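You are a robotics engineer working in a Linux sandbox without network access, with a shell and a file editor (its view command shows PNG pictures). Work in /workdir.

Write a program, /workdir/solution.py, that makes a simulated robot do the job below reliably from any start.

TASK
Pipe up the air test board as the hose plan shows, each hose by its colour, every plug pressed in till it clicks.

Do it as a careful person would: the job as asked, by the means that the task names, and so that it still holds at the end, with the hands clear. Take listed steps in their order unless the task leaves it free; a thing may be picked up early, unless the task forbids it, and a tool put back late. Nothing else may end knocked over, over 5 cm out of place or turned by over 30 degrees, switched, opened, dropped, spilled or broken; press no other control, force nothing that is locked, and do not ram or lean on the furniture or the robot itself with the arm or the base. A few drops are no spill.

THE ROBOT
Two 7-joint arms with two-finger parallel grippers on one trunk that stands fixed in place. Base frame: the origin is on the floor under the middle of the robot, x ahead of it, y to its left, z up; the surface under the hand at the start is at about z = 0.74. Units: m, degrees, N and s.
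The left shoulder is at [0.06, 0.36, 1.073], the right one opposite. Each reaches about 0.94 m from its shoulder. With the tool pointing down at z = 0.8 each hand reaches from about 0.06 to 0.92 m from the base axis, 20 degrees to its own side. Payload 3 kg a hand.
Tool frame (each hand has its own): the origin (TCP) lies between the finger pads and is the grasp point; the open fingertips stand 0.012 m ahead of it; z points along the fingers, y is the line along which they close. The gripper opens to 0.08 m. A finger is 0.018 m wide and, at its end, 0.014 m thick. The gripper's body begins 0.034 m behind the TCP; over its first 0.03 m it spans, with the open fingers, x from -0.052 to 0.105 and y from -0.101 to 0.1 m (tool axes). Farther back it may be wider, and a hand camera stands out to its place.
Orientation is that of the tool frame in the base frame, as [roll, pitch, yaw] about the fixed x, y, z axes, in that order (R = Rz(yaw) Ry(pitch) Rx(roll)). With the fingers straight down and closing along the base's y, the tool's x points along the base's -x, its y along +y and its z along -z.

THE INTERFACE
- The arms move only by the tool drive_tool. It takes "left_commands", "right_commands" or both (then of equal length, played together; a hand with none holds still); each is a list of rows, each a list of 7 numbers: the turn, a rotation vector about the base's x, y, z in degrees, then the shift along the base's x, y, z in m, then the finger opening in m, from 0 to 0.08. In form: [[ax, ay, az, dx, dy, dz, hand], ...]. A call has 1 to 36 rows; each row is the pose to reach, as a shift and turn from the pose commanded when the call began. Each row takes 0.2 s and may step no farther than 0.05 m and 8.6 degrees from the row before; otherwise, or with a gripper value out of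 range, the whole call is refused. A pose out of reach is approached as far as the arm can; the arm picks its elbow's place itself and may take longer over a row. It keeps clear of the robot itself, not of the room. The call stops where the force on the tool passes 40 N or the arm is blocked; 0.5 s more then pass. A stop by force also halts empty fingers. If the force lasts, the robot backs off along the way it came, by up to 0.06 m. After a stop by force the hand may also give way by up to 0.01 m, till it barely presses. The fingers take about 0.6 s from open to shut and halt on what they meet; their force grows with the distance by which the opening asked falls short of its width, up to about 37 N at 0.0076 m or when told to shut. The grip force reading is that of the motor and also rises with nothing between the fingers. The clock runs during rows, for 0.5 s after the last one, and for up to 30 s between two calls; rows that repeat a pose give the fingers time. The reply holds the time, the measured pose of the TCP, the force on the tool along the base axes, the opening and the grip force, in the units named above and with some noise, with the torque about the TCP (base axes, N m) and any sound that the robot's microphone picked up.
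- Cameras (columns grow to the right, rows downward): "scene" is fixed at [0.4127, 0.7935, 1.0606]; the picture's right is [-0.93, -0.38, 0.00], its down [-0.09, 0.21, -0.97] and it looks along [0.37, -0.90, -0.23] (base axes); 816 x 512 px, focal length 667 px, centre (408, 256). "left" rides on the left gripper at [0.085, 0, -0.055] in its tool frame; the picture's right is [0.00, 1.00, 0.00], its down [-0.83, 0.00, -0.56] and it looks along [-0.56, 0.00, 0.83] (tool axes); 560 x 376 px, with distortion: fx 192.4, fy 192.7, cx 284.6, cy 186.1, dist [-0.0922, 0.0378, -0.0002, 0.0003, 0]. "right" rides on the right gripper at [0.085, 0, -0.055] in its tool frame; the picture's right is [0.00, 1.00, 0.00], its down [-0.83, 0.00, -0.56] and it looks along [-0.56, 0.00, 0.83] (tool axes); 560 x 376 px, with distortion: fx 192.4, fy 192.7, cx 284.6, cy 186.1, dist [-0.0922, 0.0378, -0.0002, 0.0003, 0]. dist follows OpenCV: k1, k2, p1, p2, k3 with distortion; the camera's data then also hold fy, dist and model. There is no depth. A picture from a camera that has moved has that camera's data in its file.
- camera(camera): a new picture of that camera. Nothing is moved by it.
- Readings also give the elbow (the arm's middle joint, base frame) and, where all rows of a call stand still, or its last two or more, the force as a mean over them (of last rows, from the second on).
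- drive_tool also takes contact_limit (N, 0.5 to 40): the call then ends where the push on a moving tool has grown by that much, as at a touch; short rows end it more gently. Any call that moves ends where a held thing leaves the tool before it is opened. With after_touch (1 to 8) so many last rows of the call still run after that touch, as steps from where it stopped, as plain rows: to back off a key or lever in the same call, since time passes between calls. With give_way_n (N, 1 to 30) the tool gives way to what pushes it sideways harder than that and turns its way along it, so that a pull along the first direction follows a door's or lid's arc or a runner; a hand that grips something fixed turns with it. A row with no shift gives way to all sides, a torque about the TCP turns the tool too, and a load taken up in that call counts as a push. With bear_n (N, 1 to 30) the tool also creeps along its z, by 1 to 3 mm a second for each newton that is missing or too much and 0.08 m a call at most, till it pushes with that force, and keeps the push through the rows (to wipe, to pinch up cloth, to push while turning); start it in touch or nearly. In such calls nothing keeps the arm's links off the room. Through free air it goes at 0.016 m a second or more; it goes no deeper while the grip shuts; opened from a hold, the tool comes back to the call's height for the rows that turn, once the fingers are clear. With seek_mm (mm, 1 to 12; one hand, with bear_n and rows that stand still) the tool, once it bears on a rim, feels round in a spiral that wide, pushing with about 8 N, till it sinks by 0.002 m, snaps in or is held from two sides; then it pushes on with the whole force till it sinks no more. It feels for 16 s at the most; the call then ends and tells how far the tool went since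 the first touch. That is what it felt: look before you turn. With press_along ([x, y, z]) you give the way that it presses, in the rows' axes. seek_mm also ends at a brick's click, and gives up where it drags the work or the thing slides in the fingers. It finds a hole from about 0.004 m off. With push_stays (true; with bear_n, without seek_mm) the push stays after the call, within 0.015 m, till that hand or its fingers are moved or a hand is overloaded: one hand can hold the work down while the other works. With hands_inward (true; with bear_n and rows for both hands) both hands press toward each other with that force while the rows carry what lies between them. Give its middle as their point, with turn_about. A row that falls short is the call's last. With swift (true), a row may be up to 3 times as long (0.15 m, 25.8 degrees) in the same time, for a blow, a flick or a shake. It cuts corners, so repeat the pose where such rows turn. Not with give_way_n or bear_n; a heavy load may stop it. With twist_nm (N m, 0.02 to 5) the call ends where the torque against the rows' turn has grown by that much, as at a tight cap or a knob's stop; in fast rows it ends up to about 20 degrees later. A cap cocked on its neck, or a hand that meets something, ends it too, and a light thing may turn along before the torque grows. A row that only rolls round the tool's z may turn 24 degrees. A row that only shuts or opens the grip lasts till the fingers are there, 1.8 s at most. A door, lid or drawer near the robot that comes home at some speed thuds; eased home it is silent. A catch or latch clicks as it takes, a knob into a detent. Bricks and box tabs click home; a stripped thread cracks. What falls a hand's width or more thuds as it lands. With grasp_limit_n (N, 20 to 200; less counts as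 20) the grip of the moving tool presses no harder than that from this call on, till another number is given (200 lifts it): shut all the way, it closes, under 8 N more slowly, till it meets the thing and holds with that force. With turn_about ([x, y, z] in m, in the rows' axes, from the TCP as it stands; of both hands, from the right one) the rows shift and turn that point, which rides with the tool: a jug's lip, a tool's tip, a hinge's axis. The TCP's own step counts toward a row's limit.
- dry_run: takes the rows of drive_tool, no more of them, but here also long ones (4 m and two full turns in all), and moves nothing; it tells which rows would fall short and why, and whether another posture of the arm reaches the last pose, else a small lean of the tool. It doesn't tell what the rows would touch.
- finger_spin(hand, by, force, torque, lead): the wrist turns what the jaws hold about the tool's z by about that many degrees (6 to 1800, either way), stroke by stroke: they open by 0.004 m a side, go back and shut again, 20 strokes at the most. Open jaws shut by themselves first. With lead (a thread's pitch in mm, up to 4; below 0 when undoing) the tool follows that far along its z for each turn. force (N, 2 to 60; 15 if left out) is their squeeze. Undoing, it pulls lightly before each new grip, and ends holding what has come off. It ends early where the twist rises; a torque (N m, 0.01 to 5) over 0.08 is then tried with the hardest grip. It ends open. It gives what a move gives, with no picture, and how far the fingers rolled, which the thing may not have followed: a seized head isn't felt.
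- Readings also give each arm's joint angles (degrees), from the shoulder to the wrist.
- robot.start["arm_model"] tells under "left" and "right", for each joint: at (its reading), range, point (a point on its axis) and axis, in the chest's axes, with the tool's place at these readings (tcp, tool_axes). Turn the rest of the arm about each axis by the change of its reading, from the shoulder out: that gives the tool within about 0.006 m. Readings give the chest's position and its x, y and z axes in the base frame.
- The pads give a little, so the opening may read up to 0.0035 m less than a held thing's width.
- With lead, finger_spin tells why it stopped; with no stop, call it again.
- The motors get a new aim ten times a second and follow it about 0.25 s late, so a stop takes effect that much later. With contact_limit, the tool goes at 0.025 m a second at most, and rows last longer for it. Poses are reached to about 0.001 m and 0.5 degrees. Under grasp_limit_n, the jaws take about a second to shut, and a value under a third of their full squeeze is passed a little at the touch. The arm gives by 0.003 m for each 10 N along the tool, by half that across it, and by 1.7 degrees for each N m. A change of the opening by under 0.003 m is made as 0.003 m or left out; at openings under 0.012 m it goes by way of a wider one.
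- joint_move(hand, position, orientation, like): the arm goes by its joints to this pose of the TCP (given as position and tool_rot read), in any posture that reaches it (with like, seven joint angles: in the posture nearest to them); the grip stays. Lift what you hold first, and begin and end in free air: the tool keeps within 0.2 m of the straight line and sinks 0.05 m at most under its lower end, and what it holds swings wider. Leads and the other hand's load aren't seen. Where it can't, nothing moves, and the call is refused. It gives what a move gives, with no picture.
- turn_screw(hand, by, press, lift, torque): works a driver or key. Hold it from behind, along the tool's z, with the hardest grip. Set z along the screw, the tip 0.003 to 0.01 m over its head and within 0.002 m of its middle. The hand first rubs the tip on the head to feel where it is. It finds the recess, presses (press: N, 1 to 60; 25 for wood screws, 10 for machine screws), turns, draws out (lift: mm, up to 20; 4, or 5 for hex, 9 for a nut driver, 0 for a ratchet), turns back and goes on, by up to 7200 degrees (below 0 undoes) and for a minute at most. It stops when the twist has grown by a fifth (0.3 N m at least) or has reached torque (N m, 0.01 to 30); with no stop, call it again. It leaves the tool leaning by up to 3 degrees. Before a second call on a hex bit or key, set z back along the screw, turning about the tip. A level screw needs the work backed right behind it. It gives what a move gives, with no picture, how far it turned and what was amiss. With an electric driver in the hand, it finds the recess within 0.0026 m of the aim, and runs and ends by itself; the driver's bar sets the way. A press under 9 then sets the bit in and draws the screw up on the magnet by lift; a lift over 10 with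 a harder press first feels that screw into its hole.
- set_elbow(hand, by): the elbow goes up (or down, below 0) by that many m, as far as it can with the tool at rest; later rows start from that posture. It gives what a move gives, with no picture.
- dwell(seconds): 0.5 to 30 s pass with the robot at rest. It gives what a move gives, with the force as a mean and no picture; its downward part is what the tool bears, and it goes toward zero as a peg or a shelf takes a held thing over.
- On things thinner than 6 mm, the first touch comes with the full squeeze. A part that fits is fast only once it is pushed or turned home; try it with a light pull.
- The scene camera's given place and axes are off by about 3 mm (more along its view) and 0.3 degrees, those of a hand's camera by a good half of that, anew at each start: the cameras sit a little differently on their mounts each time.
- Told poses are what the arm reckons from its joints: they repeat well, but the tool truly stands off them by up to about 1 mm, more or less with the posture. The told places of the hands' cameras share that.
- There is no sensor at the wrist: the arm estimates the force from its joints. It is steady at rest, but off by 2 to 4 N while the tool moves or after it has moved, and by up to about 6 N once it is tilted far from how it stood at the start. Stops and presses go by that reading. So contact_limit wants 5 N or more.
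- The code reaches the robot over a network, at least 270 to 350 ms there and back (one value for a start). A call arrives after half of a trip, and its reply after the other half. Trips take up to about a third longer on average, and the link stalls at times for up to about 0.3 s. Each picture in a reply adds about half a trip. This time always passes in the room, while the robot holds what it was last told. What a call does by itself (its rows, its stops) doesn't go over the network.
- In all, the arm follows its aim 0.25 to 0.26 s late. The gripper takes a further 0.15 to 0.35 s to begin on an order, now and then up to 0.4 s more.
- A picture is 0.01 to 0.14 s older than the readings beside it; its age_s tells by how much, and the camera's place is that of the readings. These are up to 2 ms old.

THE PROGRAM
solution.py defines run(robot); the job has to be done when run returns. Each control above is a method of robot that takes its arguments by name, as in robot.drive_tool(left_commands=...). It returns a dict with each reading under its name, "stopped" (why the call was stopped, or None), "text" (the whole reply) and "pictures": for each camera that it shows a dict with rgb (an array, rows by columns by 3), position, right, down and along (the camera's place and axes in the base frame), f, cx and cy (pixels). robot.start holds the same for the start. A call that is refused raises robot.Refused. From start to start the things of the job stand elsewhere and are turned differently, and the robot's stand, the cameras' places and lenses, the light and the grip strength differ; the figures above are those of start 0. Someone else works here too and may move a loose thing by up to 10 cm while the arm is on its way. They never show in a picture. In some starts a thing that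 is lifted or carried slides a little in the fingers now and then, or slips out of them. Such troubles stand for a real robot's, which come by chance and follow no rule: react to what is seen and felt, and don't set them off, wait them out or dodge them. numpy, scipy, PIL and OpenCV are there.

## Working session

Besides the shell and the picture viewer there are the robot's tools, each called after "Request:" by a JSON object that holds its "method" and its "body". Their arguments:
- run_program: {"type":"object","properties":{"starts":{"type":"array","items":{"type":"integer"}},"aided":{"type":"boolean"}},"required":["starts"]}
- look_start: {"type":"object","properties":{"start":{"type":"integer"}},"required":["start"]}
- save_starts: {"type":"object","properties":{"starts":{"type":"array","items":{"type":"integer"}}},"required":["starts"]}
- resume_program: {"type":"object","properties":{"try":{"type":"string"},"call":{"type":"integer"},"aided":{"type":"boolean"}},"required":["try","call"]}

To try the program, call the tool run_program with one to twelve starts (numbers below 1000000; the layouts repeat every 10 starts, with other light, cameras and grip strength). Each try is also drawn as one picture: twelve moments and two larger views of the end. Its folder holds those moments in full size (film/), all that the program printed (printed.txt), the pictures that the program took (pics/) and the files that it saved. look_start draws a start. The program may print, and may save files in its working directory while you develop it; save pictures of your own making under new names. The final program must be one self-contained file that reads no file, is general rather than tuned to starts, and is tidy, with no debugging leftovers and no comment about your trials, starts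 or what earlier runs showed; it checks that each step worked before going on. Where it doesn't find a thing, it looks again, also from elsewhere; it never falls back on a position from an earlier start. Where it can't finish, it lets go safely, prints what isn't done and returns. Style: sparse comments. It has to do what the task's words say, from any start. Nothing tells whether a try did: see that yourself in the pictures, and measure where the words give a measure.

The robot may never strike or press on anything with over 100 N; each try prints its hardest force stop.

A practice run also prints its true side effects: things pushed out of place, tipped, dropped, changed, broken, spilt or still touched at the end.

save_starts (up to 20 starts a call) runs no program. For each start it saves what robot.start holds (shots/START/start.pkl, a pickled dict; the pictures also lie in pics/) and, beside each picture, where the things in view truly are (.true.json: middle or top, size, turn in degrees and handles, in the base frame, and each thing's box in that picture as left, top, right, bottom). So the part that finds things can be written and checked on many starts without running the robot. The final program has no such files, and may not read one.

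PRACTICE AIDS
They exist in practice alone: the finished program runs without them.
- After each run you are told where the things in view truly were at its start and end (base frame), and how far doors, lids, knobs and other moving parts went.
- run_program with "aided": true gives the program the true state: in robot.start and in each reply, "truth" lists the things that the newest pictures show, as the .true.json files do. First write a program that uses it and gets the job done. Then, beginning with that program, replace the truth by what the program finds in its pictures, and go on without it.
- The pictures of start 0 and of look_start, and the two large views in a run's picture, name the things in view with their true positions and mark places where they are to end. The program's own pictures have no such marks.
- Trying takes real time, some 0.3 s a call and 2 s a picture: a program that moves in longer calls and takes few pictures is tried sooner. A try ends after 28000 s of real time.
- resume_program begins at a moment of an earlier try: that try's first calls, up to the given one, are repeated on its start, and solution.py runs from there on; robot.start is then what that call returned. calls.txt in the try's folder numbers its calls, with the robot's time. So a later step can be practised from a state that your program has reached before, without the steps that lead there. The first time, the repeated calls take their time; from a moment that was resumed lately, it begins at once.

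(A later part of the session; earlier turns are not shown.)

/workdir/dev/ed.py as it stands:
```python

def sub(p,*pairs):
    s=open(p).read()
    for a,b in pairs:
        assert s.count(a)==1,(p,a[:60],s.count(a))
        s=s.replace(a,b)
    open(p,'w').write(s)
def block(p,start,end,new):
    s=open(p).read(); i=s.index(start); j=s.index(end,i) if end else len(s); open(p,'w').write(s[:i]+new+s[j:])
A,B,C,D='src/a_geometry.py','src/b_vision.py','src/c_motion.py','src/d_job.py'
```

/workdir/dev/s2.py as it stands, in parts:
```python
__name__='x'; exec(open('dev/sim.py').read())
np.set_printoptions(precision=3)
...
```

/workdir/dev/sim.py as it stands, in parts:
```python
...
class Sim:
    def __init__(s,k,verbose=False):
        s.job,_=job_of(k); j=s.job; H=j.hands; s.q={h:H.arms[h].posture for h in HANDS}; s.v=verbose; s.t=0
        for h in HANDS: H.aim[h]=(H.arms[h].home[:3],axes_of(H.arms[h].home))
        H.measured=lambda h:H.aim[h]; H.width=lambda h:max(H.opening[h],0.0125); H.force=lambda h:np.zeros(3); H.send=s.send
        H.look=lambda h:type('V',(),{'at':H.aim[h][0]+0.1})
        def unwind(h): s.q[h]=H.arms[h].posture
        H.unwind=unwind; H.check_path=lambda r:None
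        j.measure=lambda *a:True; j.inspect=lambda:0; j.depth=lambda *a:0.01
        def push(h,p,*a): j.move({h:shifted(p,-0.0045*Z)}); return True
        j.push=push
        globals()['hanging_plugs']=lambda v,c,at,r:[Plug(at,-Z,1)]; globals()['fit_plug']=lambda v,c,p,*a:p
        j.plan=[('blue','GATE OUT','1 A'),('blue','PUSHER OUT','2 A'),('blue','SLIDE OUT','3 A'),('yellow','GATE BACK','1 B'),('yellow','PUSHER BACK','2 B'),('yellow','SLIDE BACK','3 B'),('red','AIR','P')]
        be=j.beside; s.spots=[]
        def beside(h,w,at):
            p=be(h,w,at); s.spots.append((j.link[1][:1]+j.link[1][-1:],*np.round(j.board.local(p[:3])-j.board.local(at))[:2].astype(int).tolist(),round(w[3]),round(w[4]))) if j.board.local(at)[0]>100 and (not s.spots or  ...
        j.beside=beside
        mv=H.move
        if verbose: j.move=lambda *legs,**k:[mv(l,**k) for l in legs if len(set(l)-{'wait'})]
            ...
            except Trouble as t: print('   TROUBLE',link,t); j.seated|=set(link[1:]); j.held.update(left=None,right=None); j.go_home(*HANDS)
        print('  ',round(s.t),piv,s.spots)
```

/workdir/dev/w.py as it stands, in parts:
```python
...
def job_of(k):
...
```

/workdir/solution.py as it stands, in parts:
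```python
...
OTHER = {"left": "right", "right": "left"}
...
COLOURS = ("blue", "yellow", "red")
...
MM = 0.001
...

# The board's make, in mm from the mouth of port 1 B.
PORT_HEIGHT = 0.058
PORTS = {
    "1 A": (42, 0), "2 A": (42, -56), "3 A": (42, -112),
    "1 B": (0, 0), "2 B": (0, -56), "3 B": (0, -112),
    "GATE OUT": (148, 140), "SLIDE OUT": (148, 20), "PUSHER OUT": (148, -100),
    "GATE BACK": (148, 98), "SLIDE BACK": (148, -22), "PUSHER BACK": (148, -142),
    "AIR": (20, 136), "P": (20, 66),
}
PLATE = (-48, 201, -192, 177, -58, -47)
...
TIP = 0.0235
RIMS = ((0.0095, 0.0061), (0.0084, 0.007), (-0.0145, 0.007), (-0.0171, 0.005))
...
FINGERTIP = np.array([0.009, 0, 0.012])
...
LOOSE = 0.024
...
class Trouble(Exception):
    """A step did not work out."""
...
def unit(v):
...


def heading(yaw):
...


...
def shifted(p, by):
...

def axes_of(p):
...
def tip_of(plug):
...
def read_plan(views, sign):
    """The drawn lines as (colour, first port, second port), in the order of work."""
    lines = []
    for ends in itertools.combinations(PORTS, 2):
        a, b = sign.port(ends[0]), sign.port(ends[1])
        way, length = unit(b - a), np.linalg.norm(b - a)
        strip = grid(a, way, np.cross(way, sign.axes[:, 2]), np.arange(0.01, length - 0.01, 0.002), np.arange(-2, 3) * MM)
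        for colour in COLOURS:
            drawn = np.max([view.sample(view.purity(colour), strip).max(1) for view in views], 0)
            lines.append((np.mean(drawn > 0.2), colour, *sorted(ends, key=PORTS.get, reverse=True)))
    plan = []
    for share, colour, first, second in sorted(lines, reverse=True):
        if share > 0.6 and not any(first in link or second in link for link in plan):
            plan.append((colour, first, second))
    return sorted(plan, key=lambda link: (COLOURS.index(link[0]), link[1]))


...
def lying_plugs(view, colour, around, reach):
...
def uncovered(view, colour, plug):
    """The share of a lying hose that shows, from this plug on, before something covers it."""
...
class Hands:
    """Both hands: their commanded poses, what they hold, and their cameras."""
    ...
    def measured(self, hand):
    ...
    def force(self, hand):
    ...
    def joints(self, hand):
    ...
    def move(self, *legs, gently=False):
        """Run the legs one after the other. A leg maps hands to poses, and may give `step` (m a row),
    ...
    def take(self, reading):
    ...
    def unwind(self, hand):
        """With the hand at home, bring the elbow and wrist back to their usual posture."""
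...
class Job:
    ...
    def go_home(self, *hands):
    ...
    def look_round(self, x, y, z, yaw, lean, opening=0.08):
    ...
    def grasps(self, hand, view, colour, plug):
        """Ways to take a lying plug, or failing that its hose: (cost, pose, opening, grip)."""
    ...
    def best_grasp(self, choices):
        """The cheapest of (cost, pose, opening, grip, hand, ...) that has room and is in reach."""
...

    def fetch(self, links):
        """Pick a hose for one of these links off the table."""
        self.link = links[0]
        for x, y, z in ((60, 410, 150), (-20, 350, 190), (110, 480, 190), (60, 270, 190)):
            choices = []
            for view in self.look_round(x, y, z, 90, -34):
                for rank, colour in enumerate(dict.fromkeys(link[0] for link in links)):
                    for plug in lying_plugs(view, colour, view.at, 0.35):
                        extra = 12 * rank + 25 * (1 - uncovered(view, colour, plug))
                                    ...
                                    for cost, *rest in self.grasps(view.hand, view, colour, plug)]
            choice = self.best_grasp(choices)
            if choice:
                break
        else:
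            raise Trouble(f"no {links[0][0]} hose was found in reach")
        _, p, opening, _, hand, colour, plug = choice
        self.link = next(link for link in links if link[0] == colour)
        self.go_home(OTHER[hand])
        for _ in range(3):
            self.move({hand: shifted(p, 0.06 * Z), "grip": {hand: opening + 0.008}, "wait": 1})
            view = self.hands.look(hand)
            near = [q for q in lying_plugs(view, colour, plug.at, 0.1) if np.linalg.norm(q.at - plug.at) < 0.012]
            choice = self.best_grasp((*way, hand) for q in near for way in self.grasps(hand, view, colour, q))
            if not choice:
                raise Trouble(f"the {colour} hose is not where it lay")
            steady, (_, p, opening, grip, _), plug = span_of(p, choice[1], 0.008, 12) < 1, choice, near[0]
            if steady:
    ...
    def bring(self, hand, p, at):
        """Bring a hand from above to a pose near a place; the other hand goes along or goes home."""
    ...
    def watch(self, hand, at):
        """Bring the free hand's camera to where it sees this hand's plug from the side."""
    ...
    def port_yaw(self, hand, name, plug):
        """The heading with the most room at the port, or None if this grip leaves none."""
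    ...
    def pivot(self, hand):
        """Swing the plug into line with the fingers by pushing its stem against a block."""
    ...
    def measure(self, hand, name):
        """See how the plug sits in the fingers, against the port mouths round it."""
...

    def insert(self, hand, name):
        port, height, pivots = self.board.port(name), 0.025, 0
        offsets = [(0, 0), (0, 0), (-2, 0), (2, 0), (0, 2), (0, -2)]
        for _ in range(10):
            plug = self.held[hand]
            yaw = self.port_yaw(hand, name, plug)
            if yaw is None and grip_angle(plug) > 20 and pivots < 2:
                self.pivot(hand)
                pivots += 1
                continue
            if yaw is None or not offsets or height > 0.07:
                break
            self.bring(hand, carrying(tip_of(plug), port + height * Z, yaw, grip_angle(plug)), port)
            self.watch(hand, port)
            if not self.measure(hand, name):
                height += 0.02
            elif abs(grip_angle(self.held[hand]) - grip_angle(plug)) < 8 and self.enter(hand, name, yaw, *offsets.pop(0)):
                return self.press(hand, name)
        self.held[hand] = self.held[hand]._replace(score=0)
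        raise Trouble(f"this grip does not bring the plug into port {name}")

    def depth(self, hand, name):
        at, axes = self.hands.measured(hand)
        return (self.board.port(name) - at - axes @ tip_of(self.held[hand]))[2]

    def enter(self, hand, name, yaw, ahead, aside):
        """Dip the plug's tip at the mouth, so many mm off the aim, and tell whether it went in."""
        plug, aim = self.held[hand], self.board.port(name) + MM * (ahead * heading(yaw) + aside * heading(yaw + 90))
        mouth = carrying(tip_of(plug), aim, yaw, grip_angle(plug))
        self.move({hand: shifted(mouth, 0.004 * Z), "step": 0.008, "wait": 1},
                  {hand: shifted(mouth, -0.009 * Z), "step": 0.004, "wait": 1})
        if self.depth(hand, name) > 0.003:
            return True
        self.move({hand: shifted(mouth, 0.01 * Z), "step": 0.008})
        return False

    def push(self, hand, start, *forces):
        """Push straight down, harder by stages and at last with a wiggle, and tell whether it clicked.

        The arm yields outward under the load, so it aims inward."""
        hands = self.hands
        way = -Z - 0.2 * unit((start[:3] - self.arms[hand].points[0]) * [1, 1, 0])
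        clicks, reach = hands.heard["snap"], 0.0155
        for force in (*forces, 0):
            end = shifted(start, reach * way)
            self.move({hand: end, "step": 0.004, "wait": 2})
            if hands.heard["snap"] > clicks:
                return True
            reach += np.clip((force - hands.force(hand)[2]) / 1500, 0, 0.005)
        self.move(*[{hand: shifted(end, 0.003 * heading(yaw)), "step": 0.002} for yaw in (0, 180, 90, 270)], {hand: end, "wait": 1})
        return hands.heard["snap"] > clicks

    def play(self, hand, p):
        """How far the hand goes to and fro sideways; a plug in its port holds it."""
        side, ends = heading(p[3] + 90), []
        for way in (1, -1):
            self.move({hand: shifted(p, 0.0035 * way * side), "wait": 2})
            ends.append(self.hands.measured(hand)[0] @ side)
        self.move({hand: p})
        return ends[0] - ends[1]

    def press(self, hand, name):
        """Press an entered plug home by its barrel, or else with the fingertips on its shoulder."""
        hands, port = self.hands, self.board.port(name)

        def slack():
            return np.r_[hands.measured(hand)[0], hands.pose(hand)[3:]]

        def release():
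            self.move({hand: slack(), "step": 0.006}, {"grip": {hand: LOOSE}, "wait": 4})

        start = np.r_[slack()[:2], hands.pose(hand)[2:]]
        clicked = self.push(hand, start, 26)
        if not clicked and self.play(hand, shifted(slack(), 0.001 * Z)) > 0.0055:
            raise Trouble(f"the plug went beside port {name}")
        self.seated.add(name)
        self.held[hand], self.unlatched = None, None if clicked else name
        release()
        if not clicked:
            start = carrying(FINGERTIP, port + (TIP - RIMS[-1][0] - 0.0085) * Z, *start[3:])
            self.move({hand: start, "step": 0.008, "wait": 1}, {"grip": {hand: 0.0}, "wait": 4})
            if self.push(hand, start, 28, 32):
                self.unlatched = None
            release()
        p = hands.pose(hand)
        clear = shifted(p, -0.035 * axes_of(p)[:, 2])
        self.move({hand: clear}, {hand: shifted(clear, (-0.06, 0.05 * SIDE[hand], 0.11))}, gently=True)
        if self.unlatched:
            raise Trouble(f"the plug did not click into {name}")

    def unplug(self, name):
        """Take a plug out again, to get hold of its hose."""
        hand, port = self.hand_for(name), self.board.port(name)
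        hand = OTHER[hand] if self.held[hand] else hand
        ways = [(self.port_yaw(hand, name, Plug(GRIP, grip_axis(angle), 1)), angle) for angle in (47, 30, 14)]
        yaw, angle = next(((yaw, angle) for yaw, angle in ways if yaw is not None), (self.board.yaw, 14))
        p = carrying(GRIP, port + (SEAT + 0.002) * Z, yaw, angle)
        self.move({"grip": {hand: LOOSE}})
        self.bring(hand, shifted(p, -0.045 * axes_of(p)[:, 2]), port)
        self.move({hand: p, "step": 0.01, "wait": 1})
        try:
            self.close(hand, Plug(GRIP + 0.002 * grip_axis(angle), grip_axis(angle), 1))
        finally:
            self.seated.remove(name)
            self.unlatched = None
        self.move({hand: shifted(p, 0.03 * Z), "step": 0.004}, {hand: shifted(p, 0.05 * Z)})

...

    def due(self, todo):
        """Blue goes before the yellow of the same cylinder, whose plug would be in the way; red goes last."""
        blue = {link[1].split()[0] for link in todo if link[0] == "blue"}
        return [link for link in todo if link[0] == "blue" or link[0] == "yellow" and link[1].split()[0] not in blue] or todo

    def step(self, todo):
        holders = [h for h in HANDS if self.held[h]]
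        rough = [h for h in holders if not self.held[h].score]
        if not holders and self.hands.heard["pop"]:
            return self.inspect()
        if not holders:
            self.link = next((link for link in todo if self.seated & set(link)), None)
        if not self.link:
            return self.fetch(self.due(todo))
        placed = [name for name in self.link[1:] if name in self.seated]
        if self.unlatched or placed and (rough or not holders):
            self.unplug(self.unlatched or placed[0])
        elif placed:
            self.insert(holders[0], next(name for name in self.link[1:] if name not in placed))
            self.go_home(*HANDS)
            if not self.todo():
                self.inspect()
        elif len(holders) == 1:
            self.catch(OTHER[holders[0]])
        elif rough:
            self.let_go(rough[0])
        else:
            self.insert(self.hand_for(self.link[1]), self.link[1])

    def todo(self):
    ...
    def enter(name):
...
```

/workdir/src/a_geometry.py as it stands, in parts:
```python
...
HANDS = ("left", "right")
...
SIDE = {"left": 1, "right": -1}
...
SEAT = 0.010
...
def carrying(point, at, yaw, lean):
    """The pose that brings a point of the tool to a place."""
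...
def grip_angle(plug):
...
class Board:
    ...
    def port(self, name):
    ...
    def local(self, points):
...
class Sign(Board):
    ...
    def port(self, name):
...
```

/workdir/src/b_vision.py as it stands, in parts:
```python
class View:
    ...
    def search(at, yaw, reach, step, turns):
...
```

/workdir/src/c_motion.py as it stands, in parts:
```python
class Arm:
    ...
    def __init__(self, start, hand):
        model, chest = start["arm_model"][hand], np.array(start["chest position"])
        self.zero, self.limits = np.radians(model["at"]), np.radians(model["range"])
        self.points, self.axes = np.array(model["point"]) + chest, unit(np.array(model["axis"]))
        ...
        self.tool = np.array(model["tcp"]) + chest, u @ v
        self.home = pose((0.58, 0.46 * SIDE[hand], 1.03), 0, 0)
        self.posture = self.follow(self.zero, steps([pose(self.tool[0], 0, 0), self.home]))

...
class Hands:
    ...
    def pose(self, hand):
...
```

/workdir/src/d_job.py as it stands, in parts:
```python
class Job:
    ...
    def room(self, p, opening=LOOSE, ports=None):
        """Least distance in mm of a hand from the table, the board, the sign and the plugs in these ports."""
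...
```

```bash
cd /workdir; cat > dev/q1.py <<'E'
import sys,re,glob
for d in sorted(glob.glob('runs/'+sys.argv[1]+'*')):
    for h in 'lr':
        out=[]; last=None
        for l in open(d+'/log.txt'):
            m=re.search(r' '+h+r' \[([^]]*)\] y(\S+) l(\S+) .*?q\[([^]]*)\]',l)
            if m:
                p=[float(x) for x in m[1].split()]; q=[int(x) for x in m[4].split()]; n=l.split()[0]
                if len(sys.argv)>2 and sys.argv[2]==h:
                    if last is None or abs(q[0]-last)>12: print(n,[round(x) for x in p],m[2],m[3],q)
                    last=q[0]
                if abs(p[0]-580)<3 and abs(abs(p[1])-460)<3: out.append(q[0])
        print(d[5:],h,*out)
E
python3 dev/q1.py 021;  python3 dev/q1.py 020; python3 dev/q1.py 021_start23 l | head -50
```

```text
021_start23 l -13 -13 -14 -32 -32 -33 -33 -33 37 37 34 34 79 10 6 14 14 12 12 12 105 141 93 1 1
021_start23 r -18 -18 48 48 22 20 20 -6 -7 -7 6 7 7 89 89 15 14 14 -5 -5 -5 -6 -16 -16 -16 -16 -16 -16 -16 -16 -16 -16 -16 -15 -15 -15 -15
021_start26 l -20 -20 -20 -19 -19 -47 -47 -46 -46 -46 25 25 21 21 11 11 6 6 28 28 24 24 24 21 21 78 5 5 81 4 -11 44 44 27 27 27 4 2 3 -12 -12
021_start26 r -17 -17 -17 50 50 31 29 29 3 4 4 78 11 8 80 80 7 18 18 16 16 16 14 14 3 3 -13 -13 -1 -2 -2 -17 -17 -17 -16 -16 37 37 20 20
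021_start27 l -20 -20 -24 -24 -22 -22 -22 -21 -21 20 20 20 46 46 46 79 14 13 13 13 100 138 138 110 142 79 4 -1 -1 -3 6 6 28 28 32 32 32 32 31 29 29 15 15 15 15
021_start27 r -14 -14 -15 -15 25 25 25 31 31 30 30 30 28 28 80 80 5 2 -20 -20 -18 -18 -18 -32 -32 -13 -13 -26 -26 -26
021_start28 l -10 -10 -11 -11 -20 -20 -22 -22 -22 53 41 41 39 39 89 9 9 6 50 35 35 86 43 43 78 14 14 -24 -24 -22 -22 -22 -39 -39
021_start28 r -21 -21 42 42 42 43 43 18 18 17 17 17 40 40 38 38 38 64 17 16 16 16 15 15 22 21 20 20 20 19 19 12 12 11 11 11 11 11 80 80 7 -7 -7
020_start10 l -17 -17 -17 -17 -17 -17 -17 23 23 17 17 17 15 15 32 32 29 29 26 26 22 22 22 4 4 31 31 22 23 22 29 29 21 21 21 4 4 -24 -24 16 16 9 9 9 65 33 28 28 28 -24 -24 -23 -23 -23 -37 -37
020_start10 r -21 -20 -20 9 9 6 6 3 13 13 13 20 5 16 16 16 3 52 30 25 25 25 24 24 39 39 39 39 39 47 47 47 47 25 75 75 20 6 6
020_start11 l -12 -12 15 15 13 13 24 24 19 19 19 3 3 41 41 31 31 31 29 29 65 14 12 12 12 8 26 26 20 20 20 -34 -34 -33 -33 -33 -51 -50
020_start11 r -20 -20 -20 -20 -6 -8 -8 21 21 21 19 19 38 38 34 34 32 32 15 15 15 27 27 27 54 54 25 24 24 76 76 10 -5 -5
020_start13 l -15 -15 -15 -15 -15 -15 24 24 16 16 16 14 14 30 30 28 28 28 26 26 34 31 31 27 27 27 27 27 27 27
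020_start13 r -17 -17 12 12 8 8 5 18 18 18 18 18 18 79 7 7 7
020_start15 l -13 -13 -14 -15 22 22 14 14 14 13 13 30 30 27 27 27 -44 -44 -44 -45 -45 -17 -16 -20 -20 -23 -23 -22
020_start15 r -16 -16 10 7 7 17 17 17 27 27 27 25 25 57 40 35 35 35 40 40 40 40 40 40 40
020_start16 l -16 -16 -17 -28 -28 10 10 7 7 2 2
020_start16 r -15 -15 13 8 8 5 17 17 17 7 7 7 7 7 7
020_start17 l -22 -22 -22 -2 -3 7 5 3 3 3 3 21 22 17 17 17 8 8 5 5 -10 -10 18 18 18 18 18 18 18 4 45 45 38 38 36 36
020_start17 r -11 -11 -11 -12 -12 3 -3 36 36 56 39 47 47 28 28 26 26 41 41 32 32 32 25 26 26 10 9 -2 -2 1 0 0
020_start18 l -12 -12 -13 -7 31 31 23 23 23 20 20 52 25 22 22 16 16 11 11 8 8 8 8
020_start18 r -20 -20 5 2 3 11 11 11 28 28 21 21 29 29 37 37 37
020_start19 l -16 -16 -16 10 10 24 24 18 18 18 18 17 17 17 17 37 37 30 30 30 13 13 13 31 31 24 24 24 7 7 27 27 22 22 22
020_start19 r -18 -18 -18 -18 -18 -6 -8 16 16 16 16 12 12 12 15 15 2 2 14 14 14 0 26 27 25 25 25
#1 [721, 71, 932] -0 5 [19, 6, 88, -7, 52, 28]
#4 [762, 72, 963] -10 45 [36, -20, 104, -33, -2, 48]
#7 [580, 460, 1030] -0 -0 [-13, 2, 126, 0, 55, -11]
#22 [667, -142, 978] -50 47 [18, 22, 100, -18, -2, -2]
#24 [634, -213, 923] -50 47 [35, 9, 92, -15, -5, 4]
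#30 [803, 90, 939] -25 26 [9, 13, 88, -10, 26, 0]
#38 [720, 151, 950] -25 43 [-1, 16, 121, -15, -10, 2]
#39 [581, 459, 1030] -0 0 [-32, 22, 126, 0, 55, -11]
#42 [776, 82, 918] -80 32 [-15, 43, 84, -5, 40, -66]
#54 [580, 460, 1030] -0 -0 [-33, 22, 125, 0, 56, -11]
#76 [832, 2, 1004] -70 40 [2, 31, 63, 10, 42, -60]
#86 [696, -109, 855] -5 45 [70, -40, 92, -3, 4, 55]
#95 [614, -57, 953] -5 40 [83, -48, 117, -8, 7, 51]
#96 [579, 460, 1030] 0 0 [37, -48, 126, -1, 55, -10]
#98 [725, 350, 948] 90 -34 [23, -38, 94, 58, 76, 54]
#117 [775, 172, 1010] -80 32 [11, -3, 86, 39, 57, -91]
#129 [697, -165, 854] -5 47 [78, -50, 79, 29, 13, 38]
#136 [613, -113, 952] -5 42 [95, -56, 108, 29, 12, 30]
#137 [581, 459, 1030] 0 -0 [79, -87, 125, -15, 57, 0]
#138 [580, 460, 1030] -0 -0 [10, -20, 125, 0, 55, -11]
#149 [667, -143, 977] -50 47 [23, 20, 100, 7, -2, -23]
#151 [642, -217, 936] -50 47 [38, 9, 90, 8, -3, -16]
#170 [581, 459, 1030] 0 0 [14, -24, 126, 0, 55, -10]
#202 [831, -39, 1002] -70 40 [23, 1, 53, 38, 48, -66]
#211 [655, -108, 854] -5 45 [82, -46, 99, 27, 3, 33]
#218 [571, -56, 952] -5 43 [102, -60, 124, 25, 4, 30]
#220 [580, 460, 1030] 0 0 [141, -152, 126, 0, 55, -11]
#225 [854, 202, 816] 103 -45 [160, -136, 62, 4, 45, 92]
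#229 [655, 279, 1190] -70 16 [109, -81, 99, -33, 77, -39]
#239 [775, 173, 1010] -80 32 [138, -103, 85, -40, 58, -50]
#242 [831, 50, 918] -70 40 [159, -111, 68, -45, 41, -42]
#265 [580, 459, 1031] 0 0 [93, -74, 119, -72, 98, 35]
#266 [580, 461, 1029] 0 0 [1, -12, 126, 0, 55, -11]
#276 [668, -143, 979] -50 47 [21, 21, 100, -3, -2, -15]
#278 [610, -295, 977] -50 47 [50, 0, 80, -2, 5, 2]
021_start23 l -13 -13 -14 -32 -32 -33 -33 -33 37 37 34 34 79 10 6 14 14 12 12 12 105 141 93 1 1
021_start23 r -18 -18 48 48 22 20 20 -6 -7 -7 6 7 7 89 89 15 14 14 -5 -5 -5 -6 -16 -16 -16 -16 -16 -16 -16 -16 -16 -16 -16 -15 -15 -15 -15
```

```bash
cd /workdir; cp -r src v/src_021; python3 - <<'E'
exec(open('dev/ed.py').read())
sub(A,("self.home = pose((0.58, 0.46 * SIDE[hand], 1.03), 0, 0)","self.home = pose((0.69, 0.46 * SIDE[hand], 1.03), 0, 0)"))
s=open('dev/sim.py').read()
s=s.replace("        be=j.beside;","        import os; order=os.environ.get('ORD','SO SB GO PO PB GB A').split(); j.plan.sort(key=lambda l:order.index(''.join(w[0] for w in l[1].split())))\n        be=j.beside;")
s=s.replace("if j.board.local(at)[0]>100 and (not s.spots or s.spots[-1][0]!=j.link[1][:1]+j.link[1][-1:]) else 0; return p","if 0 else 0; return p\n        en=j.enter; j.enter=lambda h,n,y,*a:(s.spots.append(f\"{n.replace(' ','')[:1]+n.split()[-1][0]}:{h[0]}{y-j.board.yaw:.0f}/{grip_angle(j.held[h]):.0f}/r{j.room(carrying(j.held[h].at,j.board.port(n)+SEAT*Z,y,grip_angle(j.held[h]))):.0f}\"),en(h,n,y,*a))[1]\n        beside=beside")
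s=s.replace("print('  ',round(s.t),piv,s.spots)","print('  ',round(s.t),*s.spots)")
s=s.replace("    for h in HANDS:\n        s=Sim(k)","    for h in HANDS[k%2:][:1]:\n        s=Sim(k)")
open('dev/sim.py','w').write(s)
E
python3 - <<'E'
exec(open('dev/w.py').read())
j,_=job_of(3)
for h in HANDS: print(np.degrees(j.arms[h].posture))
E
(time python3 dev/sim.py 0,4,7 > v/o1.txt) 2>&1 | grep real & python3 dev/sim.py 3,8,9 > v/o2.txt; wait; cat v/o1.txt v/o2.txt
```

```text
[ -4.96  -0.54  -5.92 125.54  -0.07  55.   -10.83]
[ -2.09  -0.54  -8.78 125.53  -0.1   55.   -10.82]
real	1m35.725s
layout 0 left
   617 ['SLIDE OUT', 'GATE BACK', 'SLIDE BACK'] [('GT', 20, -125, -25, 45), ('PT', 20, 125, 35, 47), ('ST', 20, 125, 25, 15), ('GK', 20, -140, 20, 15), ('PK', 20, 125, 15, 47), ('SK', 20, 125, 40, 15)]
layout 0 right
   618 ['SLIDE OUT', 'GATE BACK', 'SLIDE BACK'] [('GT', 20, -125, -25, 47), ('PT', 20, 125, 35, 45), ('ST', 20, 125, 25, 15), ('GK', 20, -140, 20, 15), ('PK', 20, 125, 15, 45), ('SK', 20, 125, 40, 15)]
layout 4 left
   612 ['SLIDE OUT', 'GATE BACK', 'SLIDE BACK'] [('GT', 20, -125, -25, 45), ('PT', 20, 125, 35, 47), ('ST', 20, -125, -25, 15), ('GK', 20, -140, 20, 15), ('PK', 20, 125, 15, 47), ('SK', 20, 125, 40, 15)]
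layout 4 right
   612 ['SLIDE OUT', 'GATE BACK', 'SLIDE BACK'] [('GT', 20, -125, -25, 47), ('PT', 20, 125, 35, 45), ('ST', 20, -125, -25, 15), ('GK', 20, -140, 20, 15), ('PK', 20, 125, 15, 45), ('SK', 20, 125, 40, 15)]
layout 7 left
    AIR go_home<bring<insert gap109 room172 need150 left
   609 ['SLIDE OUT', 'GATE BACK', 'SLIDE BACK'] [('GT', 20, -125, -25, 45), ('PT', 20, 125, 35, 47), ('ST', 20, -125, -25, 15), ('GK', 20, -140, 20, 15), ('PK', 20, 125, 15, 47), ('SK', 20, -150, 40, 15)]
layout 7 right
   608 ['SLIDE OUT', 'GATE BACK', 'SLIDE BACK'] [('GT', 20, -125, -25, 47), ('PT', 20, 125, 35, 45), ('ST', 20, -125, -25, 15), ('GK', 20, -140, 20, 15), ('PK', 20, 125, 15, 45), ('SK', 20, -150, 40, 15)]
layout 3 left
   617 ['SLIDE OUT', 'GATE BACK', 'SLIDE BACK'] [('GT', 20, -125, -25, 45), ('PT', 20, 125, 35, 47), ('ST', 20, 125, 25, 15), ('GK', 20, -140, 20, 15), ('PK', 20, 125, 15, 47), ('SK', 20, 125, 40, 15)]
layout 3 right
   618 ['SLIDE OUT', 'GATE BACK', 'SLIDE BACK'] [('GT', 20, -125, -25, 47), ('PT', 20, 125, 35, 45), ('ST', 20, 125, 25, 15), ('GK', 20, -140, 20, 15), ('PK', 20, 125, 15, 45), ('SK', 20, 125, 40, 15)]
layout 8 left
   621 ['SLIDE OUT', 'GATE BACK', 'SLIDE BACK'] [('GT', 20, -125, -25, 45), ('PT', 20, 125, 35, 47), ('ST', 20, 125, 25, 15), ('GK', 20, 125, 40, 15), ('PK', -10, 135, 15, 47), ('SK', 20, 125, 40, 15)]
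layout 8 right
   622 ['SLIDE OUT', 'GATE BACK', 'SLIDE BACK'] [('GT', 20, -125, -25, 47), ('PT', 20, 125, 35, 45), ('ST', 20, 125, 25, 15), ('GK', 20, 125, 40, 15), ('PK', -10, 135, 15, 45), ('SK', 20, 125, 40, 15)]
layout 9 left
   617 ['SLIDE OUT', 'GATE BACK', 'SLIDE BACK'] [('GT', 20, -125, -25, 45), ('PT', 20, 125, 35, 47), ('ST', 20, 125, 25, 15), ('GK', 20, -140, 20, 15), ('PK', 20, 125, 15, 47), ('SK', 20, 125, 40, 15)]
layout 9 right
   618 ['SLIDE OUT', 'GATE BACK', 'SLIDE BACK'] [('GT', 20, -125, -25, 47), ('PT', 20, 125, 35, 45), ('ST', 20, 125, 25, 15), ('GK', 20, -140, 20, 15), ('PK', 20, 125, 15, 45), ('SK', 20, 125, 40, 15)]Traceback (most recent call last):
  File "<stdin>", line 2, in <module>
  File "<string>", line 5, in sub
AssertionError: ('src/a_geometry.py', 'self.home = pose((0.58, 0.46 * SIDE[hand], 1.03), 0, 0)', 0)
```

```bash
cd /workdir; cat dev/ed.py; python3 - <<'E'
exec(open('dev/ed.py').read())
sub(C,("self.home = pose((0.58, 0.46 * SIDE[hand], 1.03), 0, 0)","self.home = pose((0.69, 0.46 * SIDE[hand], 1.03), 0, 0)"))
s=open('dev/sim.py').read()
s=s.replace("        be=j.beside;","        import os; order=os.environ.get('ORD','SO SB GO PO PB GB A').split(); j.plan.sort(key=lambda l:order.index(''.join(w[0] for w in l[1].split())))\n        be=j.beside;")
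s=s.replace("if j.board.local(at)[0]>100 and (not s.spots or s.spots[-1][0]!=j.link[1][:1]+j.link[1][-1:]) else 0; return p","if 0 else 0; return p\n        en=j.enter; j.enter=lambda h,n,y,*a:(s.spots.append(f\"{n.replace(' ','')[:1]+n.split()[-1][0]}:{h[0]}{y-j.board.yaw:.0f}/{grip_angle(j.held[h]):.0f}/r{j.room(carrying(j.held[h].at,j.board.port(n)+SEAT*Z,y,grip_angle(j.held[h]))):.0f}\"),en(h,n,y,*a))[1]")
s=s.replace("print('  ',round(s.t),piv,s.spots)","print('  ',round(s.t),*s.spots)")
s=s.replace("    for h in HANDS:\n        s=Sim(k)","    for h in HANDS[k%2:][:1]:\n        s=Sim(k)")
open('dev/sim.py','w').write(s)
E
python3 - <<'E'
exec(open('dev/w.py').read())
j,_=job_of(3)
for h in HANDS: print(np.degrees(j.arms[h].posture))
E
(python3 dev/sim.py 0,4,7 > v/o1.txt) 2>&1 & python3 dev/sim.py 3,8,9 > v/o2.txt; wait; cat v/o1.txt v/o2.txt
```

```text
def sub(p,*pairs):
    s=open(p).read()
    for a,b in pairs:
        assert s.count(a)==1,(p,a[:60],s.count(a))
        s=s.replace(a,b)
    open(p,'w').write(s)
def block(p,start,end,new):
    s=open(p).read(); i=s.index(start); j=s.index(end,i) if end else len(s); open(p,'w').write(s[:i]+new+s[j:])
A,B,C,D='src/a_geometry.py','src/b_vision.py','src/c_motion.py','src/d_job.py'
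[ -5.93  17.48  -3.43 101.33   1.17  61.22  -9.77]
[ -3.64  17.54  -5.98 101.31   2.05  61.24 -10.34]
layout 0 left
   616 SO:r25/15/r18 3A:l-10/45/r12 SB:r30/15/r12 3B:l-10/45/r12 GO:l-25/45/r12 1A:r-10/47/r12 PO:r30/47/r10 2A:l-20/45/r6 PB:r15/47/r7 2B:l-10/45/r12 GB:l20/15/r9 1B:r5/47/r12 AA:l-40/45/r11 PP:r-5/47/r12
layout 4 left
   611 SO:l-25/15/r18 3A:r10/47/r12 SB:r30/15/r12 3B:l-10/45/r12 GO:l-25/45/r12 1A:r-10/47/r12 PO:r30/47/r10 2A:l-20/45/r6 PB:r15/47/r7 2B:l-10/45/r12 GB:l20/15/r9 1B:r5/47/r12 AA:l-40/45/r11 PP:r-5/47/r12
layout 7 right
   607 SO:l-25/15/r18 3A:r10/45/r12 SB:l30/15/r12 3B:r10/45/r12 GO:l-25/47/r12 1A:r-10/45/r12 PO:r30/45/r11 2A:l-20/47/r6 PB:r15/45/r8 2B:l-10/47/r12 GB:l20/15/r9 1B:r5/45/r12 AA:l-40/47/r11 PP:r-10/45/r12
layout 3 right
   617 SO:r25/15/r18 3A:l-10/47/r12 SB:r35/15/r13 3B:l-10/47/r12 GO:l-25/47/r12 1A:r-10/45/r12 PO:r30/45/r11 2A:l-20/47/r6 PB:r15/45/r8 2B:l-10/47/r12 GB:l20/15/r9 1B:r5/45/r12 AA:l-40/47/r11 PP:r-10/45/r12
layout 8 left
   620 SO:r25/15/r18 3A:l-10/45/r12 SB:r30/15/r12 3B:l-10/45/r12 GO:l-25/45/r12 1A:r-10/47/r12 PO:r30/47/r10 2A:l-20/45/r6 PB:r15/47/r7 2B:l-10/45/r12 GB:r40/15/r10 1B:l-10/45/r12 AA:l-40/45/r11 PP:r-5/47/r12
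layout 9 right
   617 SO:r25/15/r18 3A:l-10/47/r12 SB:r35/15/r13 3B:l-10/47/r12 GO:l-25/47/r12 1A:r-10/45/r12 PO:r30/45/r11 2A:l-20/47/r6 PB:r15/45/r8 2B:l-10/47/r12 GB:l20/15/r9 1B:r5/45/r12 AA:l-40/47/r11 PP:r-10/45/r12
```

```bash
cd /workdir; cat dev/pk.py; python3 dev/pk.py 021 v | grep -v " 4[0-9]\b" | head -60
```

```text
exec(open('dev/w.py').read())
import re
R=[]
for d in sorted(sum((glob.glob(f'runs/{p}*') for p in sys.argv[1].split(',')),[])):
    L=open(d+'/log.txt').read().split('\n')
    for i,l in enumerate(L):
        if not l.startswith('enter') or 'True' not in L[i-1]: continue
        hand,name=re.findall(r"'([^']*)'",l); S=load(f"{d}/s{int(l.split('#')[1]):04d}.pkl"); b=Board(*S['board']); p=Plug(*S['held'][hand])
        def rd(l):
            m=re.search(' '+hand[0]+r' \[(.*?)\] y(\S+) l(\S+) F\[(.*?)\]',l); return m and (pose(np.array(m[1].split(),float)/1000,float(m[2]),float(m[3])),np.array(m[4].split(),float))
        q,F=rd(L[i+1]); F0=next(rd(x) for x in L[i::-1] if rd(x))[1]; B=np.array([heading(q[3]),heading(q[3]+90)*SIDE[hand],Z])
        q[4]=grip_angle(p)+np.clip(q[4]-grip_angle(p),-0.5,0.5)*0+0.3*(F[2]>8)
        e=B@(q[:3]+axes_of(q)@tip_of(p)-b.port(name))*1000; ok=L[i+2].startswith('press')
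        kind='piv' if grip_angle(p)<33 else 'far' if PORTS[name][0]>100 else 'near'
        R.append((kind,ok,*e,*(B@(F-F0))))
        if kind!='near' and len(sys.argv)>2: print(d[-2:],f'{name:12}',hand[0],kind,int(ok),f'y{q[3]:.0f} l{q[4]:.0f}',e.round(1),(B@(F-F0)).round(),f'{p.score:.2f}')
for k in ('near','far','piv'):
    for ok in (True,False):
        r=np.array([x[2:] for x in R if x[:2]==(k,ok)])
        if len(r): print(k,ok,len(r),'mean',r.mean(0),'std',r.std(0))
23 GATE OUT     l far 1 y-25 l43 [ 0.7 -0.1 -4.6] [-3. -1.  8.] 0.94
23 PUSHER OUT   r far 1 y35 l44 [ 0.3 -0.1 -4.5] [ 0. -4.  6.] 0.73
23 SLIDE OUT    r piv 1 y25 l15 [-0.4  0.2 -4.3] [-4.  1.  5.] 0.81
23 GATE BACK    l piv 1 y20 l21 [-0.1 -0.  -5.3] [-1.  4.  8.] 0.98
23 PUSHER BACK  r far 1 y15 l46 [-0.2 -0.1 -6.9] [-1.  1.  5.] 0.63
23 SLIDE BACK   r piv 1 y40 l15 [-0.1 -0.1 -4.4] [-4. -0.  7.] 0.57
26 GATE OUT     l far 1 y-25 l43 [-0.1  0.3 -4.8] [-0.  1.  8.] 0.92
26 PUSHER OUT   r far 1 y35 l45 [ 0.2 -0.3 -4.3] [-0. -1.  7.] 0.83
26 SLIDE OUT    l piv 0 y-25 l16 [ 1.3 -0.5 -1.8] [-4.  1.  9.] 0.72
26 SLIDE OUT    l piv 0 y-25 l19 [ 1.2 -0.5 -1.7] [-3. -0. 13.] 0.85
26 SLIDE OUT    l piv 1 y-30 l23 [-1.5 -0.4 -4.6] [-3. -1. 11.] 0.74
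26 GATE BACK    l piv 1 y20 l16 [ 0.3 -0.2 -4.5] [-4.  1.  5.] 0.71
26 PUSHER BACK  r far 1 y15 l46 [ 0.2 -0.3 -4.5] [ 1. -2.  8.] 0.79
26 SLIDE BACK   r piv 0 y40 l19 [ 1.3  0.8 -0.3] [-3. -1. 12.] 0.62
26 SLIDE BACK   r piv 0 y40 l18 [ 1.   0.4 -1.4] [-3. -1. 13.] 0.78
26 SLIDE BACK   r piv 1 y40 l19 [-1.4 -0.1 -4.1] [-3. -1.  9.] 0.69
26 PUSHER BACK  r far 1 y15 l47 [ 1.3 -0.1 -4.2] [-1.  2.  5.] 0.53
27 GATE OUT     l far 1 y-25 l47 [ 0.4 -0.4 -4.3] [-4. -2. 10.] 0.81
27 PUSHER OUT   r far 1 y35 l44 [ 1.1 -0.4 -4.3] [ 0. -2.  6.] 0.83
27 GATE BACK    l piv 1 y30 l25 [-0.5 -0.3 -5.5] [-2.  3. 10.] 0.62
27 GATE BACK    l piv 1 y10 l30 [ 0.2 -0.1 -4.4] [-4.  1. 12.] 0.62
27 PUSHER BACK  r far 1 y40 l50 [ 0.2 -0.  -5.2] [1. 1. 8.] 0.84
27 SLIDE OUT    l piv 1 y-15 l19 [ 0.3  0.  -4.4] [-2. -1.  8.] 0.64
27 SLIDE BACK   l piv 1 y40 l13 [-0.6 -0.  -3.7] [-2.  1.  9.] 0.59
27 SLIDE BACK   l piv 1 y30 l18 [-0.  -0.  -4.6] [0. 2. 6.] 0.54
28 GATE OUT     l far 1 y-25 l43 [ 0.8  0.  -4.3] [-0.  1.  6.] 0.84
28 PUSHER OUT   r far 1 y35 l45 [ 1.8 -0.8 -6.7] [-2. -0.  6.] 0.93
28 SLIDE OUT    r piv 0 y25 l18 [ 1.5  0.3 -1.5] [-5. -1. 12.] 0.76
28 SLIDE OUT    r piv 1 y-5 l19 [ 0.3 -0.6 -4.6] [-3.  0.  6.] 0.77
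28 GATE BACK    r piv 0 y40 l18 [ 0.7 -0.3 -1.3] [-6. -1. 11.] 0.53
28 GATE BACK    r piv 0 y15 l19 [ 0.3 -0.8 -1.9] [-2.  0. 13.] 0.71
28 GATE BACK    r piv 1 y15 l20 [-1.2 -0.2 -4.1] [-2.  0.  7.] 0.76
28 PUSHER BACK  r far 0 y15 l50 [-0.4 -0.4 -1.7] [-5. -3. 21.] 0.72
28 PUSHER BACK  r far 1 y5 l51 [-0.5 -0.5 -7.2] [-1. -0.  6.] 0.71
28 SLIDE BACK   r piv 0 y40 l19 [ 0.6 -0.5  0.1] [ 0. -4. 14.] 0.64
28 SLIDE BACK   r piv 1 y40 l20 [ 0.1  0.1 -4.6] [ 0.  1. 12.] 0.63
near True 27 mean [ 0.64  0.14 -5.27 -0.21  0.49  6.63] std [0.79 0.41 1.08 2.32 1.23 1.75]
near False 1 mean [-0.5   0.06 -2.06 -5.27  1.1  13.  ] std [0. 0. 0. 0. 0. 0.]
far True 13 mean [ 0.47 -0.22 -5.06 -0.82 -0.57  6.85] std [0.61 0.27 1.06 1.26 1.52 1.41]
far False 1 mean [-0.45 -0.37 -1.74 -5.28 -3.48 21.  ] std [0. 0. 0. 0. 0. 0.]
piv True 14 mean [-0.32 -0.12 -4.5  -2.25  0.81  8.21] std [0.61 0.19 0.45 1.33 1.45 2.3 ]
piv False 8 mean [ 0.97 -0.14 -1.24 -3.14 -0.92 12.12] std [0.39 0.51 0.67 1.73 1.21 1.45]
```

```bash
cd /workdir; python3 - <<'E'
exec(open('dev/ed.py').read())
sub(B,('''    return sorted(plan, key=lambda link: (COLOURS.index(link[0]), link[1]))''','''    return sorted(plan, key=lambda link: list(PORTS).index(link[1]))'''))
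sub(A,('''# The board's make, in mm from the mouth of port 1 B.
PORT_HEIGHT = 0.058
PORTS = {
    "1 A": (42, 0), "2 A": (42, -56), "3 A": (42, -112),
    "1 B": (0, 0), "2 B": (0, -56), "3 B": (0, -112),
    "GATE OUT": (148, 140), "SLIDE OUT": (148, 20), "PUSHER OUT": (148, -100),
    "GATE BACK": (148, 98), "SLIDE BACK": (148, -22), "PUSHER BACK": (148, -142),
    "AIR": (20, 136), "P": (20, 66),
}''','''# The board's make, in mm from the mouth of port 1 B. The cylinders' ports stand in the order of
# work: from the middle outward, so that slack hoses do not settle on a port that is still to do.
PORT_HEIGHT = 0.058
PORTS = {
    "SLIDE OUT": (148, 20), "SLIDE BACK": (148, -22), "GATE OUT": (148, 140),
    "PUSHER OUT": (148, -100), "PUSHER BACK": (148, -142), "GATE BACK": (148, 98),
    "1 A": (42, 0), "2 A": (42, -56), "3 A": (42, -112),
    "1 B": (0, 0), "2 B": (0, -56), "3 B": (0, -112),
    "AIR": (20, 136), "P": (20, 66),
}'''))
block(D,'    def insert(self, hand, name):','    def depth(','''    def insert(self, hand, name):
        port, height, pivots = self.board.port(name), 0.025, 0
        attempts = [(0, 0, None), (-1.2, 0, 180), (0, 0, 0), (1.5, 0, 90), (0, 1.5, -90), (0, -1.5, 180)]
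        for _ in range(10):
            plug = self.held[hand]
            yaw = self.port_yaw(hand, name, plug)
            if yaw is None and grip_angle(plug) > 20 and pivots < 2:
                self.pivot(hand)
                pivots += 1
                continue
            if yaw is None or not attempts or height > 0.07:
                break
            self.bring(hand, carrying(tip_of(plug), port + height * Z, yaw, grip_angle(plug)), port)
            if attempts[0][2] is not None and plug.score < 1:
                self.sweep(hand, name, yaw + attempts[0][2])
            self.watch(hand, port)
            if not self.measure(hand, name):
                height += 0.02
            elif abs(grip_angle(self.held[hand]) - grip_angle(plug)) < 8:
                if self.enter(hand, name, yaw, *attempts.pop(0)[:2]) and self.press(hand, name, len(attempts) > 2):
                    return
        self.held[hand] = self.held[hand]._replace(score=0)
        raise Trouble(f"this grip does not bring the plug into port {name}")

    def sweep(self, hand, name, yaw):
        """Brush a hose off the port's mouth with the plug's tip."""
        hover = self.hands.pose(hand)
        low = shifted(hover, (self.depth(hand, name) + 0.003) * Z)
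        start, end = shifted(low, -0.022 * heading(yaw)), shifted(low, 0.018 * heading(yaw))
        start, end = (p if self.room(p, 0.013) > 3 else low for p in (start, end))
        with contextlib.suppress(OutOfReach):
            self.move({hand: shifted(start, 0.022 * Z)}, {hand: start}, {hand: end}, {hand: shifted(end, 0.022 * Z)},
                      {hand: hover, "wait": 1}, gently=True)

''')
block(D,'    def enter(self, hand, name','    def play(','''    def enter(self, hand, name, yaw, ahead, aside):
        """Dip the plug's tip at the mouth, so many mm off the aim, and tell whether it went in."""
        plug = self.held[hand]
        ahead -= grip_angle(plug) < 33
        aim = self.board.port(name) + MM * (ahead * heading(yaw) + aside * heading(yaw + 90))
        mouth = carrying(tip_of(plug), aim, yaw, grip_angle(plug))
        self.move({hand: shifted(mouth, 0.004 * Z), "step": 0.008, "wait": 1},
                  {hand: shifted(mouth, -0.0085 * Z), "step": 0.004, "wait": 1})
        if self.depth(hand, name) > 0.003:
            return True
        self.move({hand: shifted(mouth, 0.01 * Z), "step": 0.008})
        return False

    def clicks(self, *legs):
        before = self.hands.heard["snap"]
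        self.move(*legs)
        return self.hands.heard["snap"] > before

    def push(self, hand, start, force=None):
        """Push down by a set way, or on from there to about that force; the arm yields outward, so aim inward."""
        reach = 0.016
        if force:
            reach = start[2] - self.hands.pose(hand)[2] + np.clip((force - self.hands.force(hand)[2]) / 1500, 0, 0.005)
        way = -Z - 0.2 * unit((start[:3] - self.arms[hand].points[0]) * [1, 1, 0])
        return self.clicks({hand: shifted(start, reach * way), "step": 0.004, "wait": 2})

    def wiggle(self, hand):
        p = self.hands.pose(hand)
        return self.clicks(*[{hand: shifted(p, 0.003 * heading(yaw)), "step": 0.002} for yaw in (0, 180, 90, 270)],
                           {hand: p, "wait": 1})

''')
block(D,'    def press(self, hand, name):','    def unplug(','''    def press(self, hand, name, wary):
        """Press an entered plug home by its barrel, or else with the fingertips on its shoulder.

        If wary, draw it out again where it stops short, as on a hose under the barrel."""
        hands, port = self.hands, self.board.port(name)

        def slack():
            return np.r_[hands.measured(hand)[0], hands.pose(hand)[3:]]

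        def release():
            self.move({hand: slack(), "step": 0.006}, {"grip": {hand: LOOSE}, "wait": 4})

        start = np.r_[slack()[:2], hands.pose(hand)[2:]]
        clicked = self.push(hand, start)
        if not clicked and wary and self.depth(hand, name) < 0.0086:
            self.move({hand: shifted(start, 0.025 * Z), "step": 0.006})
            return False
        clicked = clicked or self.push(hand, start, 26) or self.wiggle(hand)
        if not clicked and self.play(hand, shifted(slack(), 0.001 * Z)) > 0.0055:
            raise Trouble(f"the plug went beside port {name}")
        self.seated.add(name)
        self.held[hand], self.unlatched = None, None if clicked else name
        release()
        if not clicked:
            start = carrying(FINGERTIP, port + (TIP - RIMS[-1][0] - 0.008) * Z, *start[3:])
            self.move({hand: start, "step": 0.008, "wait": 1}, {"grip": {hand: 0.0}, "wait": 4})
            if any(self.push(hand, start, force) for force in (None, 27, 31)) or self.wiggle(hand):
                self.unlatched = None
            release()
        p, other = hands.pose(hand), OTHER[hand]
        clear = shifted(p, -0.035 * axes_of(p)[:, 2])
        back = 0.04 if PORTS[name][0] < 100 else 0
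        self.move({hand: clear, other: shifted(hands.pose(other), 0.012 * SIDE[other] * Y)},
                  {hand: shifted(clear, (-back, 0.04 * SIDE[hand], 0.12))}, gently=True)
        if self.unlatched:
            raise Trouble(f"the plug did not click into {name}")
        return True

''')
block(D,'    def due(self, todo):','    def step(','')
sub(D,("return self.fetch(self.due(todo))","return self.fetch(todo[0])"))
block(D,'    def fetch(self, links):','        self.go_home(OTHER[hand])\n        for _ in range(3):','''    def fetch(self, link):
        """Pick a hose for this link off the table."""
        self.link, colour = link, link[0]
        for x, y, z in ((60, 410, 150), (-20, 350, 190), (110, 480, 190), (60, 270, 190)):
            choices = []
            for view in self.look_round(x, y, z, 90, -34):
                for plug in lying_plugs(view, colour, view.at, 0.35):
                    extra = 25 * (1 - uncovered(view, colour, plug))
                    choices += [(cost + extra, *rest, view.hand, plug)
                                for cost, *rest in self.grasps(view.hand, view, colour, plug)]
            choice = self.best_grasp(choices)
            if choice:
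                break
        else:
            raise Trouble(f"no {colour} hose was found in reach")
        _, p, opening, _, hand, plug = choice
''')
E
cat > v/t.py <<'E'

def run(robot):
    H = Hands(robot); h = 'left'; home = H.arms[h].home
    def say(t): print(t, np.round(np.degrees(H.joints(h))).astype(int), np.round(H.reading[h + '_elbow'], 2), round(H.reading['time_s']))
    H.move({h: home, 'right': H.arms['right'].home}); say('home')
    for k in range(3):
        H.move({h: pose((0.83, -0.04, 1.05), -70, 40)}); say('wait')
        H.move({h: pose((0.655, -0.16, 0.95), -5, 45)}); say('port')
        H.move({h: pose((0.58, -0.1, 1.0), -5, 43)}); say('back')
        H.move({h: pose((0.58, -0.03, 1.0), -5, 15)}, {h: home}); say('home')
        if k != 1:
            H.take(robot.set_elbow(hand=h, by=0.1)); say('elbow'); print(H.reading['text'][:200]); H.aim[h] = H.measured(h)
        else:
            H.unwind(h); say('unwind')
E
cat src/[a-d]_*.py v/t.py > solution.py; python3 -m py_compile solution.py
```

```text
(no output)
```

Request:
{"method": "run_program", "body": {"starts": [0], "aided": true}}

```text
start 0: the program ran to its end; ended at 48 s after 16 calls; force stops 0; side effects: none; picture: runs/022_start0/film.png
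truly, at the start (base frame, m): blue air hose middle [0.643, 0.302, 0.743]; blue hose plug middle [0.678, 0.207, 0.747], turned 31.0 degrees; blue hose plug middle [0.71, 0.226, 0.747], turned -150.0 degrees; blue air hose middle [0.732, -0.446, 0.743]; blue hose plug middle [0.703, -0.349, 0.747], turned 6.0 degrees; blue hose plug middle [0.741, -0.345, 0.747], turned -175.0 degrees; blue air hose middle [0.807, -0.415, 0.743]; blue hose plug middle [0.783, -0.317, 0.747], turned 3.0 degrees; blue hose plug middle [0.821, -0.315, 0.747], turned -178.0 degrees; yellow air hose middle [0.643, -0.453, 0.743]; yellow hose plug middle [0.613, -0.356, 0.747], turned -179.0 degrees; yellow hose plug middle [0.651, -0.352, 0.747], turned -176.0 degrees; yellow air hose middle [0.769, 0.268, 0.743]; yellow hose plug middle [0.765, 0.167, 0.747], turned 10.0 degrees; yellow hose plug middle [0.803, 0.172, 0.747], turned -173.0 degrees; yellow air hose middle [0.877, 0.311, 0.743]
truly, at the end (base frame, m): blue air hose middle [0.643, 0.302, 0.743]; blue hose plug middle [0.678, 0.207, 0.747], turned 31.0 degrees; blue hose plug middle [0.71, 0.226, 0.747], turned -150.0 degrees; blue air hose middle [0.732, -0.446, 0.743]; blue hose plug middle [0.703, -0.349, 0.747], turned 6.0 degrees; blue hose plug middle [0.741, -0.345, 0.747], turned -175.0 degrees; blue air hose middle [0.807, -0.415, 0.743]; blue hose plug middle [0.783, -0.317, 0.747], turned 3.0 degrees; blue hose plug middle [0.821, -0.315, 0.747], turned -178.0 degrees; yellow air hose middle [0.643, -0.453, 0.743]; yellow hose plug middle [0.613, -0.356, 0.747], turned -179.0 degrees; yellow hose plug middle [0.651, -0.352, 0.747], turned -176.0 degrees; yellow air hose middle [0.769, 0.268, 0.743]; yellow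 hose plug middle [0.765, 0.167, 0.747], turned 10.0 degrees; yellow hose plug middle [0.803, 0.172, 0.747], turned -173.0 degrees; yellow air hose middle [0.877, 0.311, 0.743]
home [ -4  18  -6 101   2  61 -10] [0.23 0.38 1.35] 3
wait [ 11  56  25  51  12  49 -55] [0.35 0.27 1.19] 6
port [ 83  53 -49  93  10  15  45] [0.16 0.08 1.22] 9
back [101  38 -61 117   6  12  45] [0.09 0.12 1.3 ] 11
home [ 38  28 -55 100  25  65 -25] [0.25 0.3  1.33] 15
elbow [ 17  20 -30 101  11  62 -16] [0.24 0.35 1.35] 17
time_s: 16.9
left_position: [0.6899, 0.4605, 1.0297]
left_tool_rot: [179.9, 0.2, 180.0]
left_contact_force: [0.6, 0.6, 0.6]
left_moment: [-0.08, 0.03, -0.06]
left_grip_width: 0.08
left_grip_force: 0.0
wait [ 19  54   8  50  28  51 -61] [0.34 0.25 1.19] 21
port [ 88  58 -55  92  27  17  34] [0.14 0.07 1.2 ] 24
back [105  44 -65 116  24  13  31] [0.07 0.11 1.28] 26
home [ 42  31 -60 100  29  67 -27] [0.25 0.28 1.32] 30
unwind [ -4  18  -6 101   2  61 -10] [0.23 0.38 1.35] 33
wait [ 11  55  25  52  12  49 -56] [0.35 0.27 1.19] 36
port [ 83  53 -49  93  10  15  45] [0.15 0.08 1.22] 40
back [101  38 -62 117   6  12  45] [0.09 0.12 1.3 ] 42
home [ 38  28 -55 101  25  65 -25] [0.25 0.3  1.33] 46
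elbow [ 17  20 -29 101  10  62 -16] [0.24 0.35 1.35] 48
time_s: 47.7
left_position: [0.6897, 0.4597, 1.0292]
left_tool_rot: [179.8, -0.1, 179.9]
left_contact_force: [0.4, 0.5, 1.5]
left_moment: [-0.06, 0.11, -0.14]
left_grip_width: 0.08
left_grip_force: 0.
```

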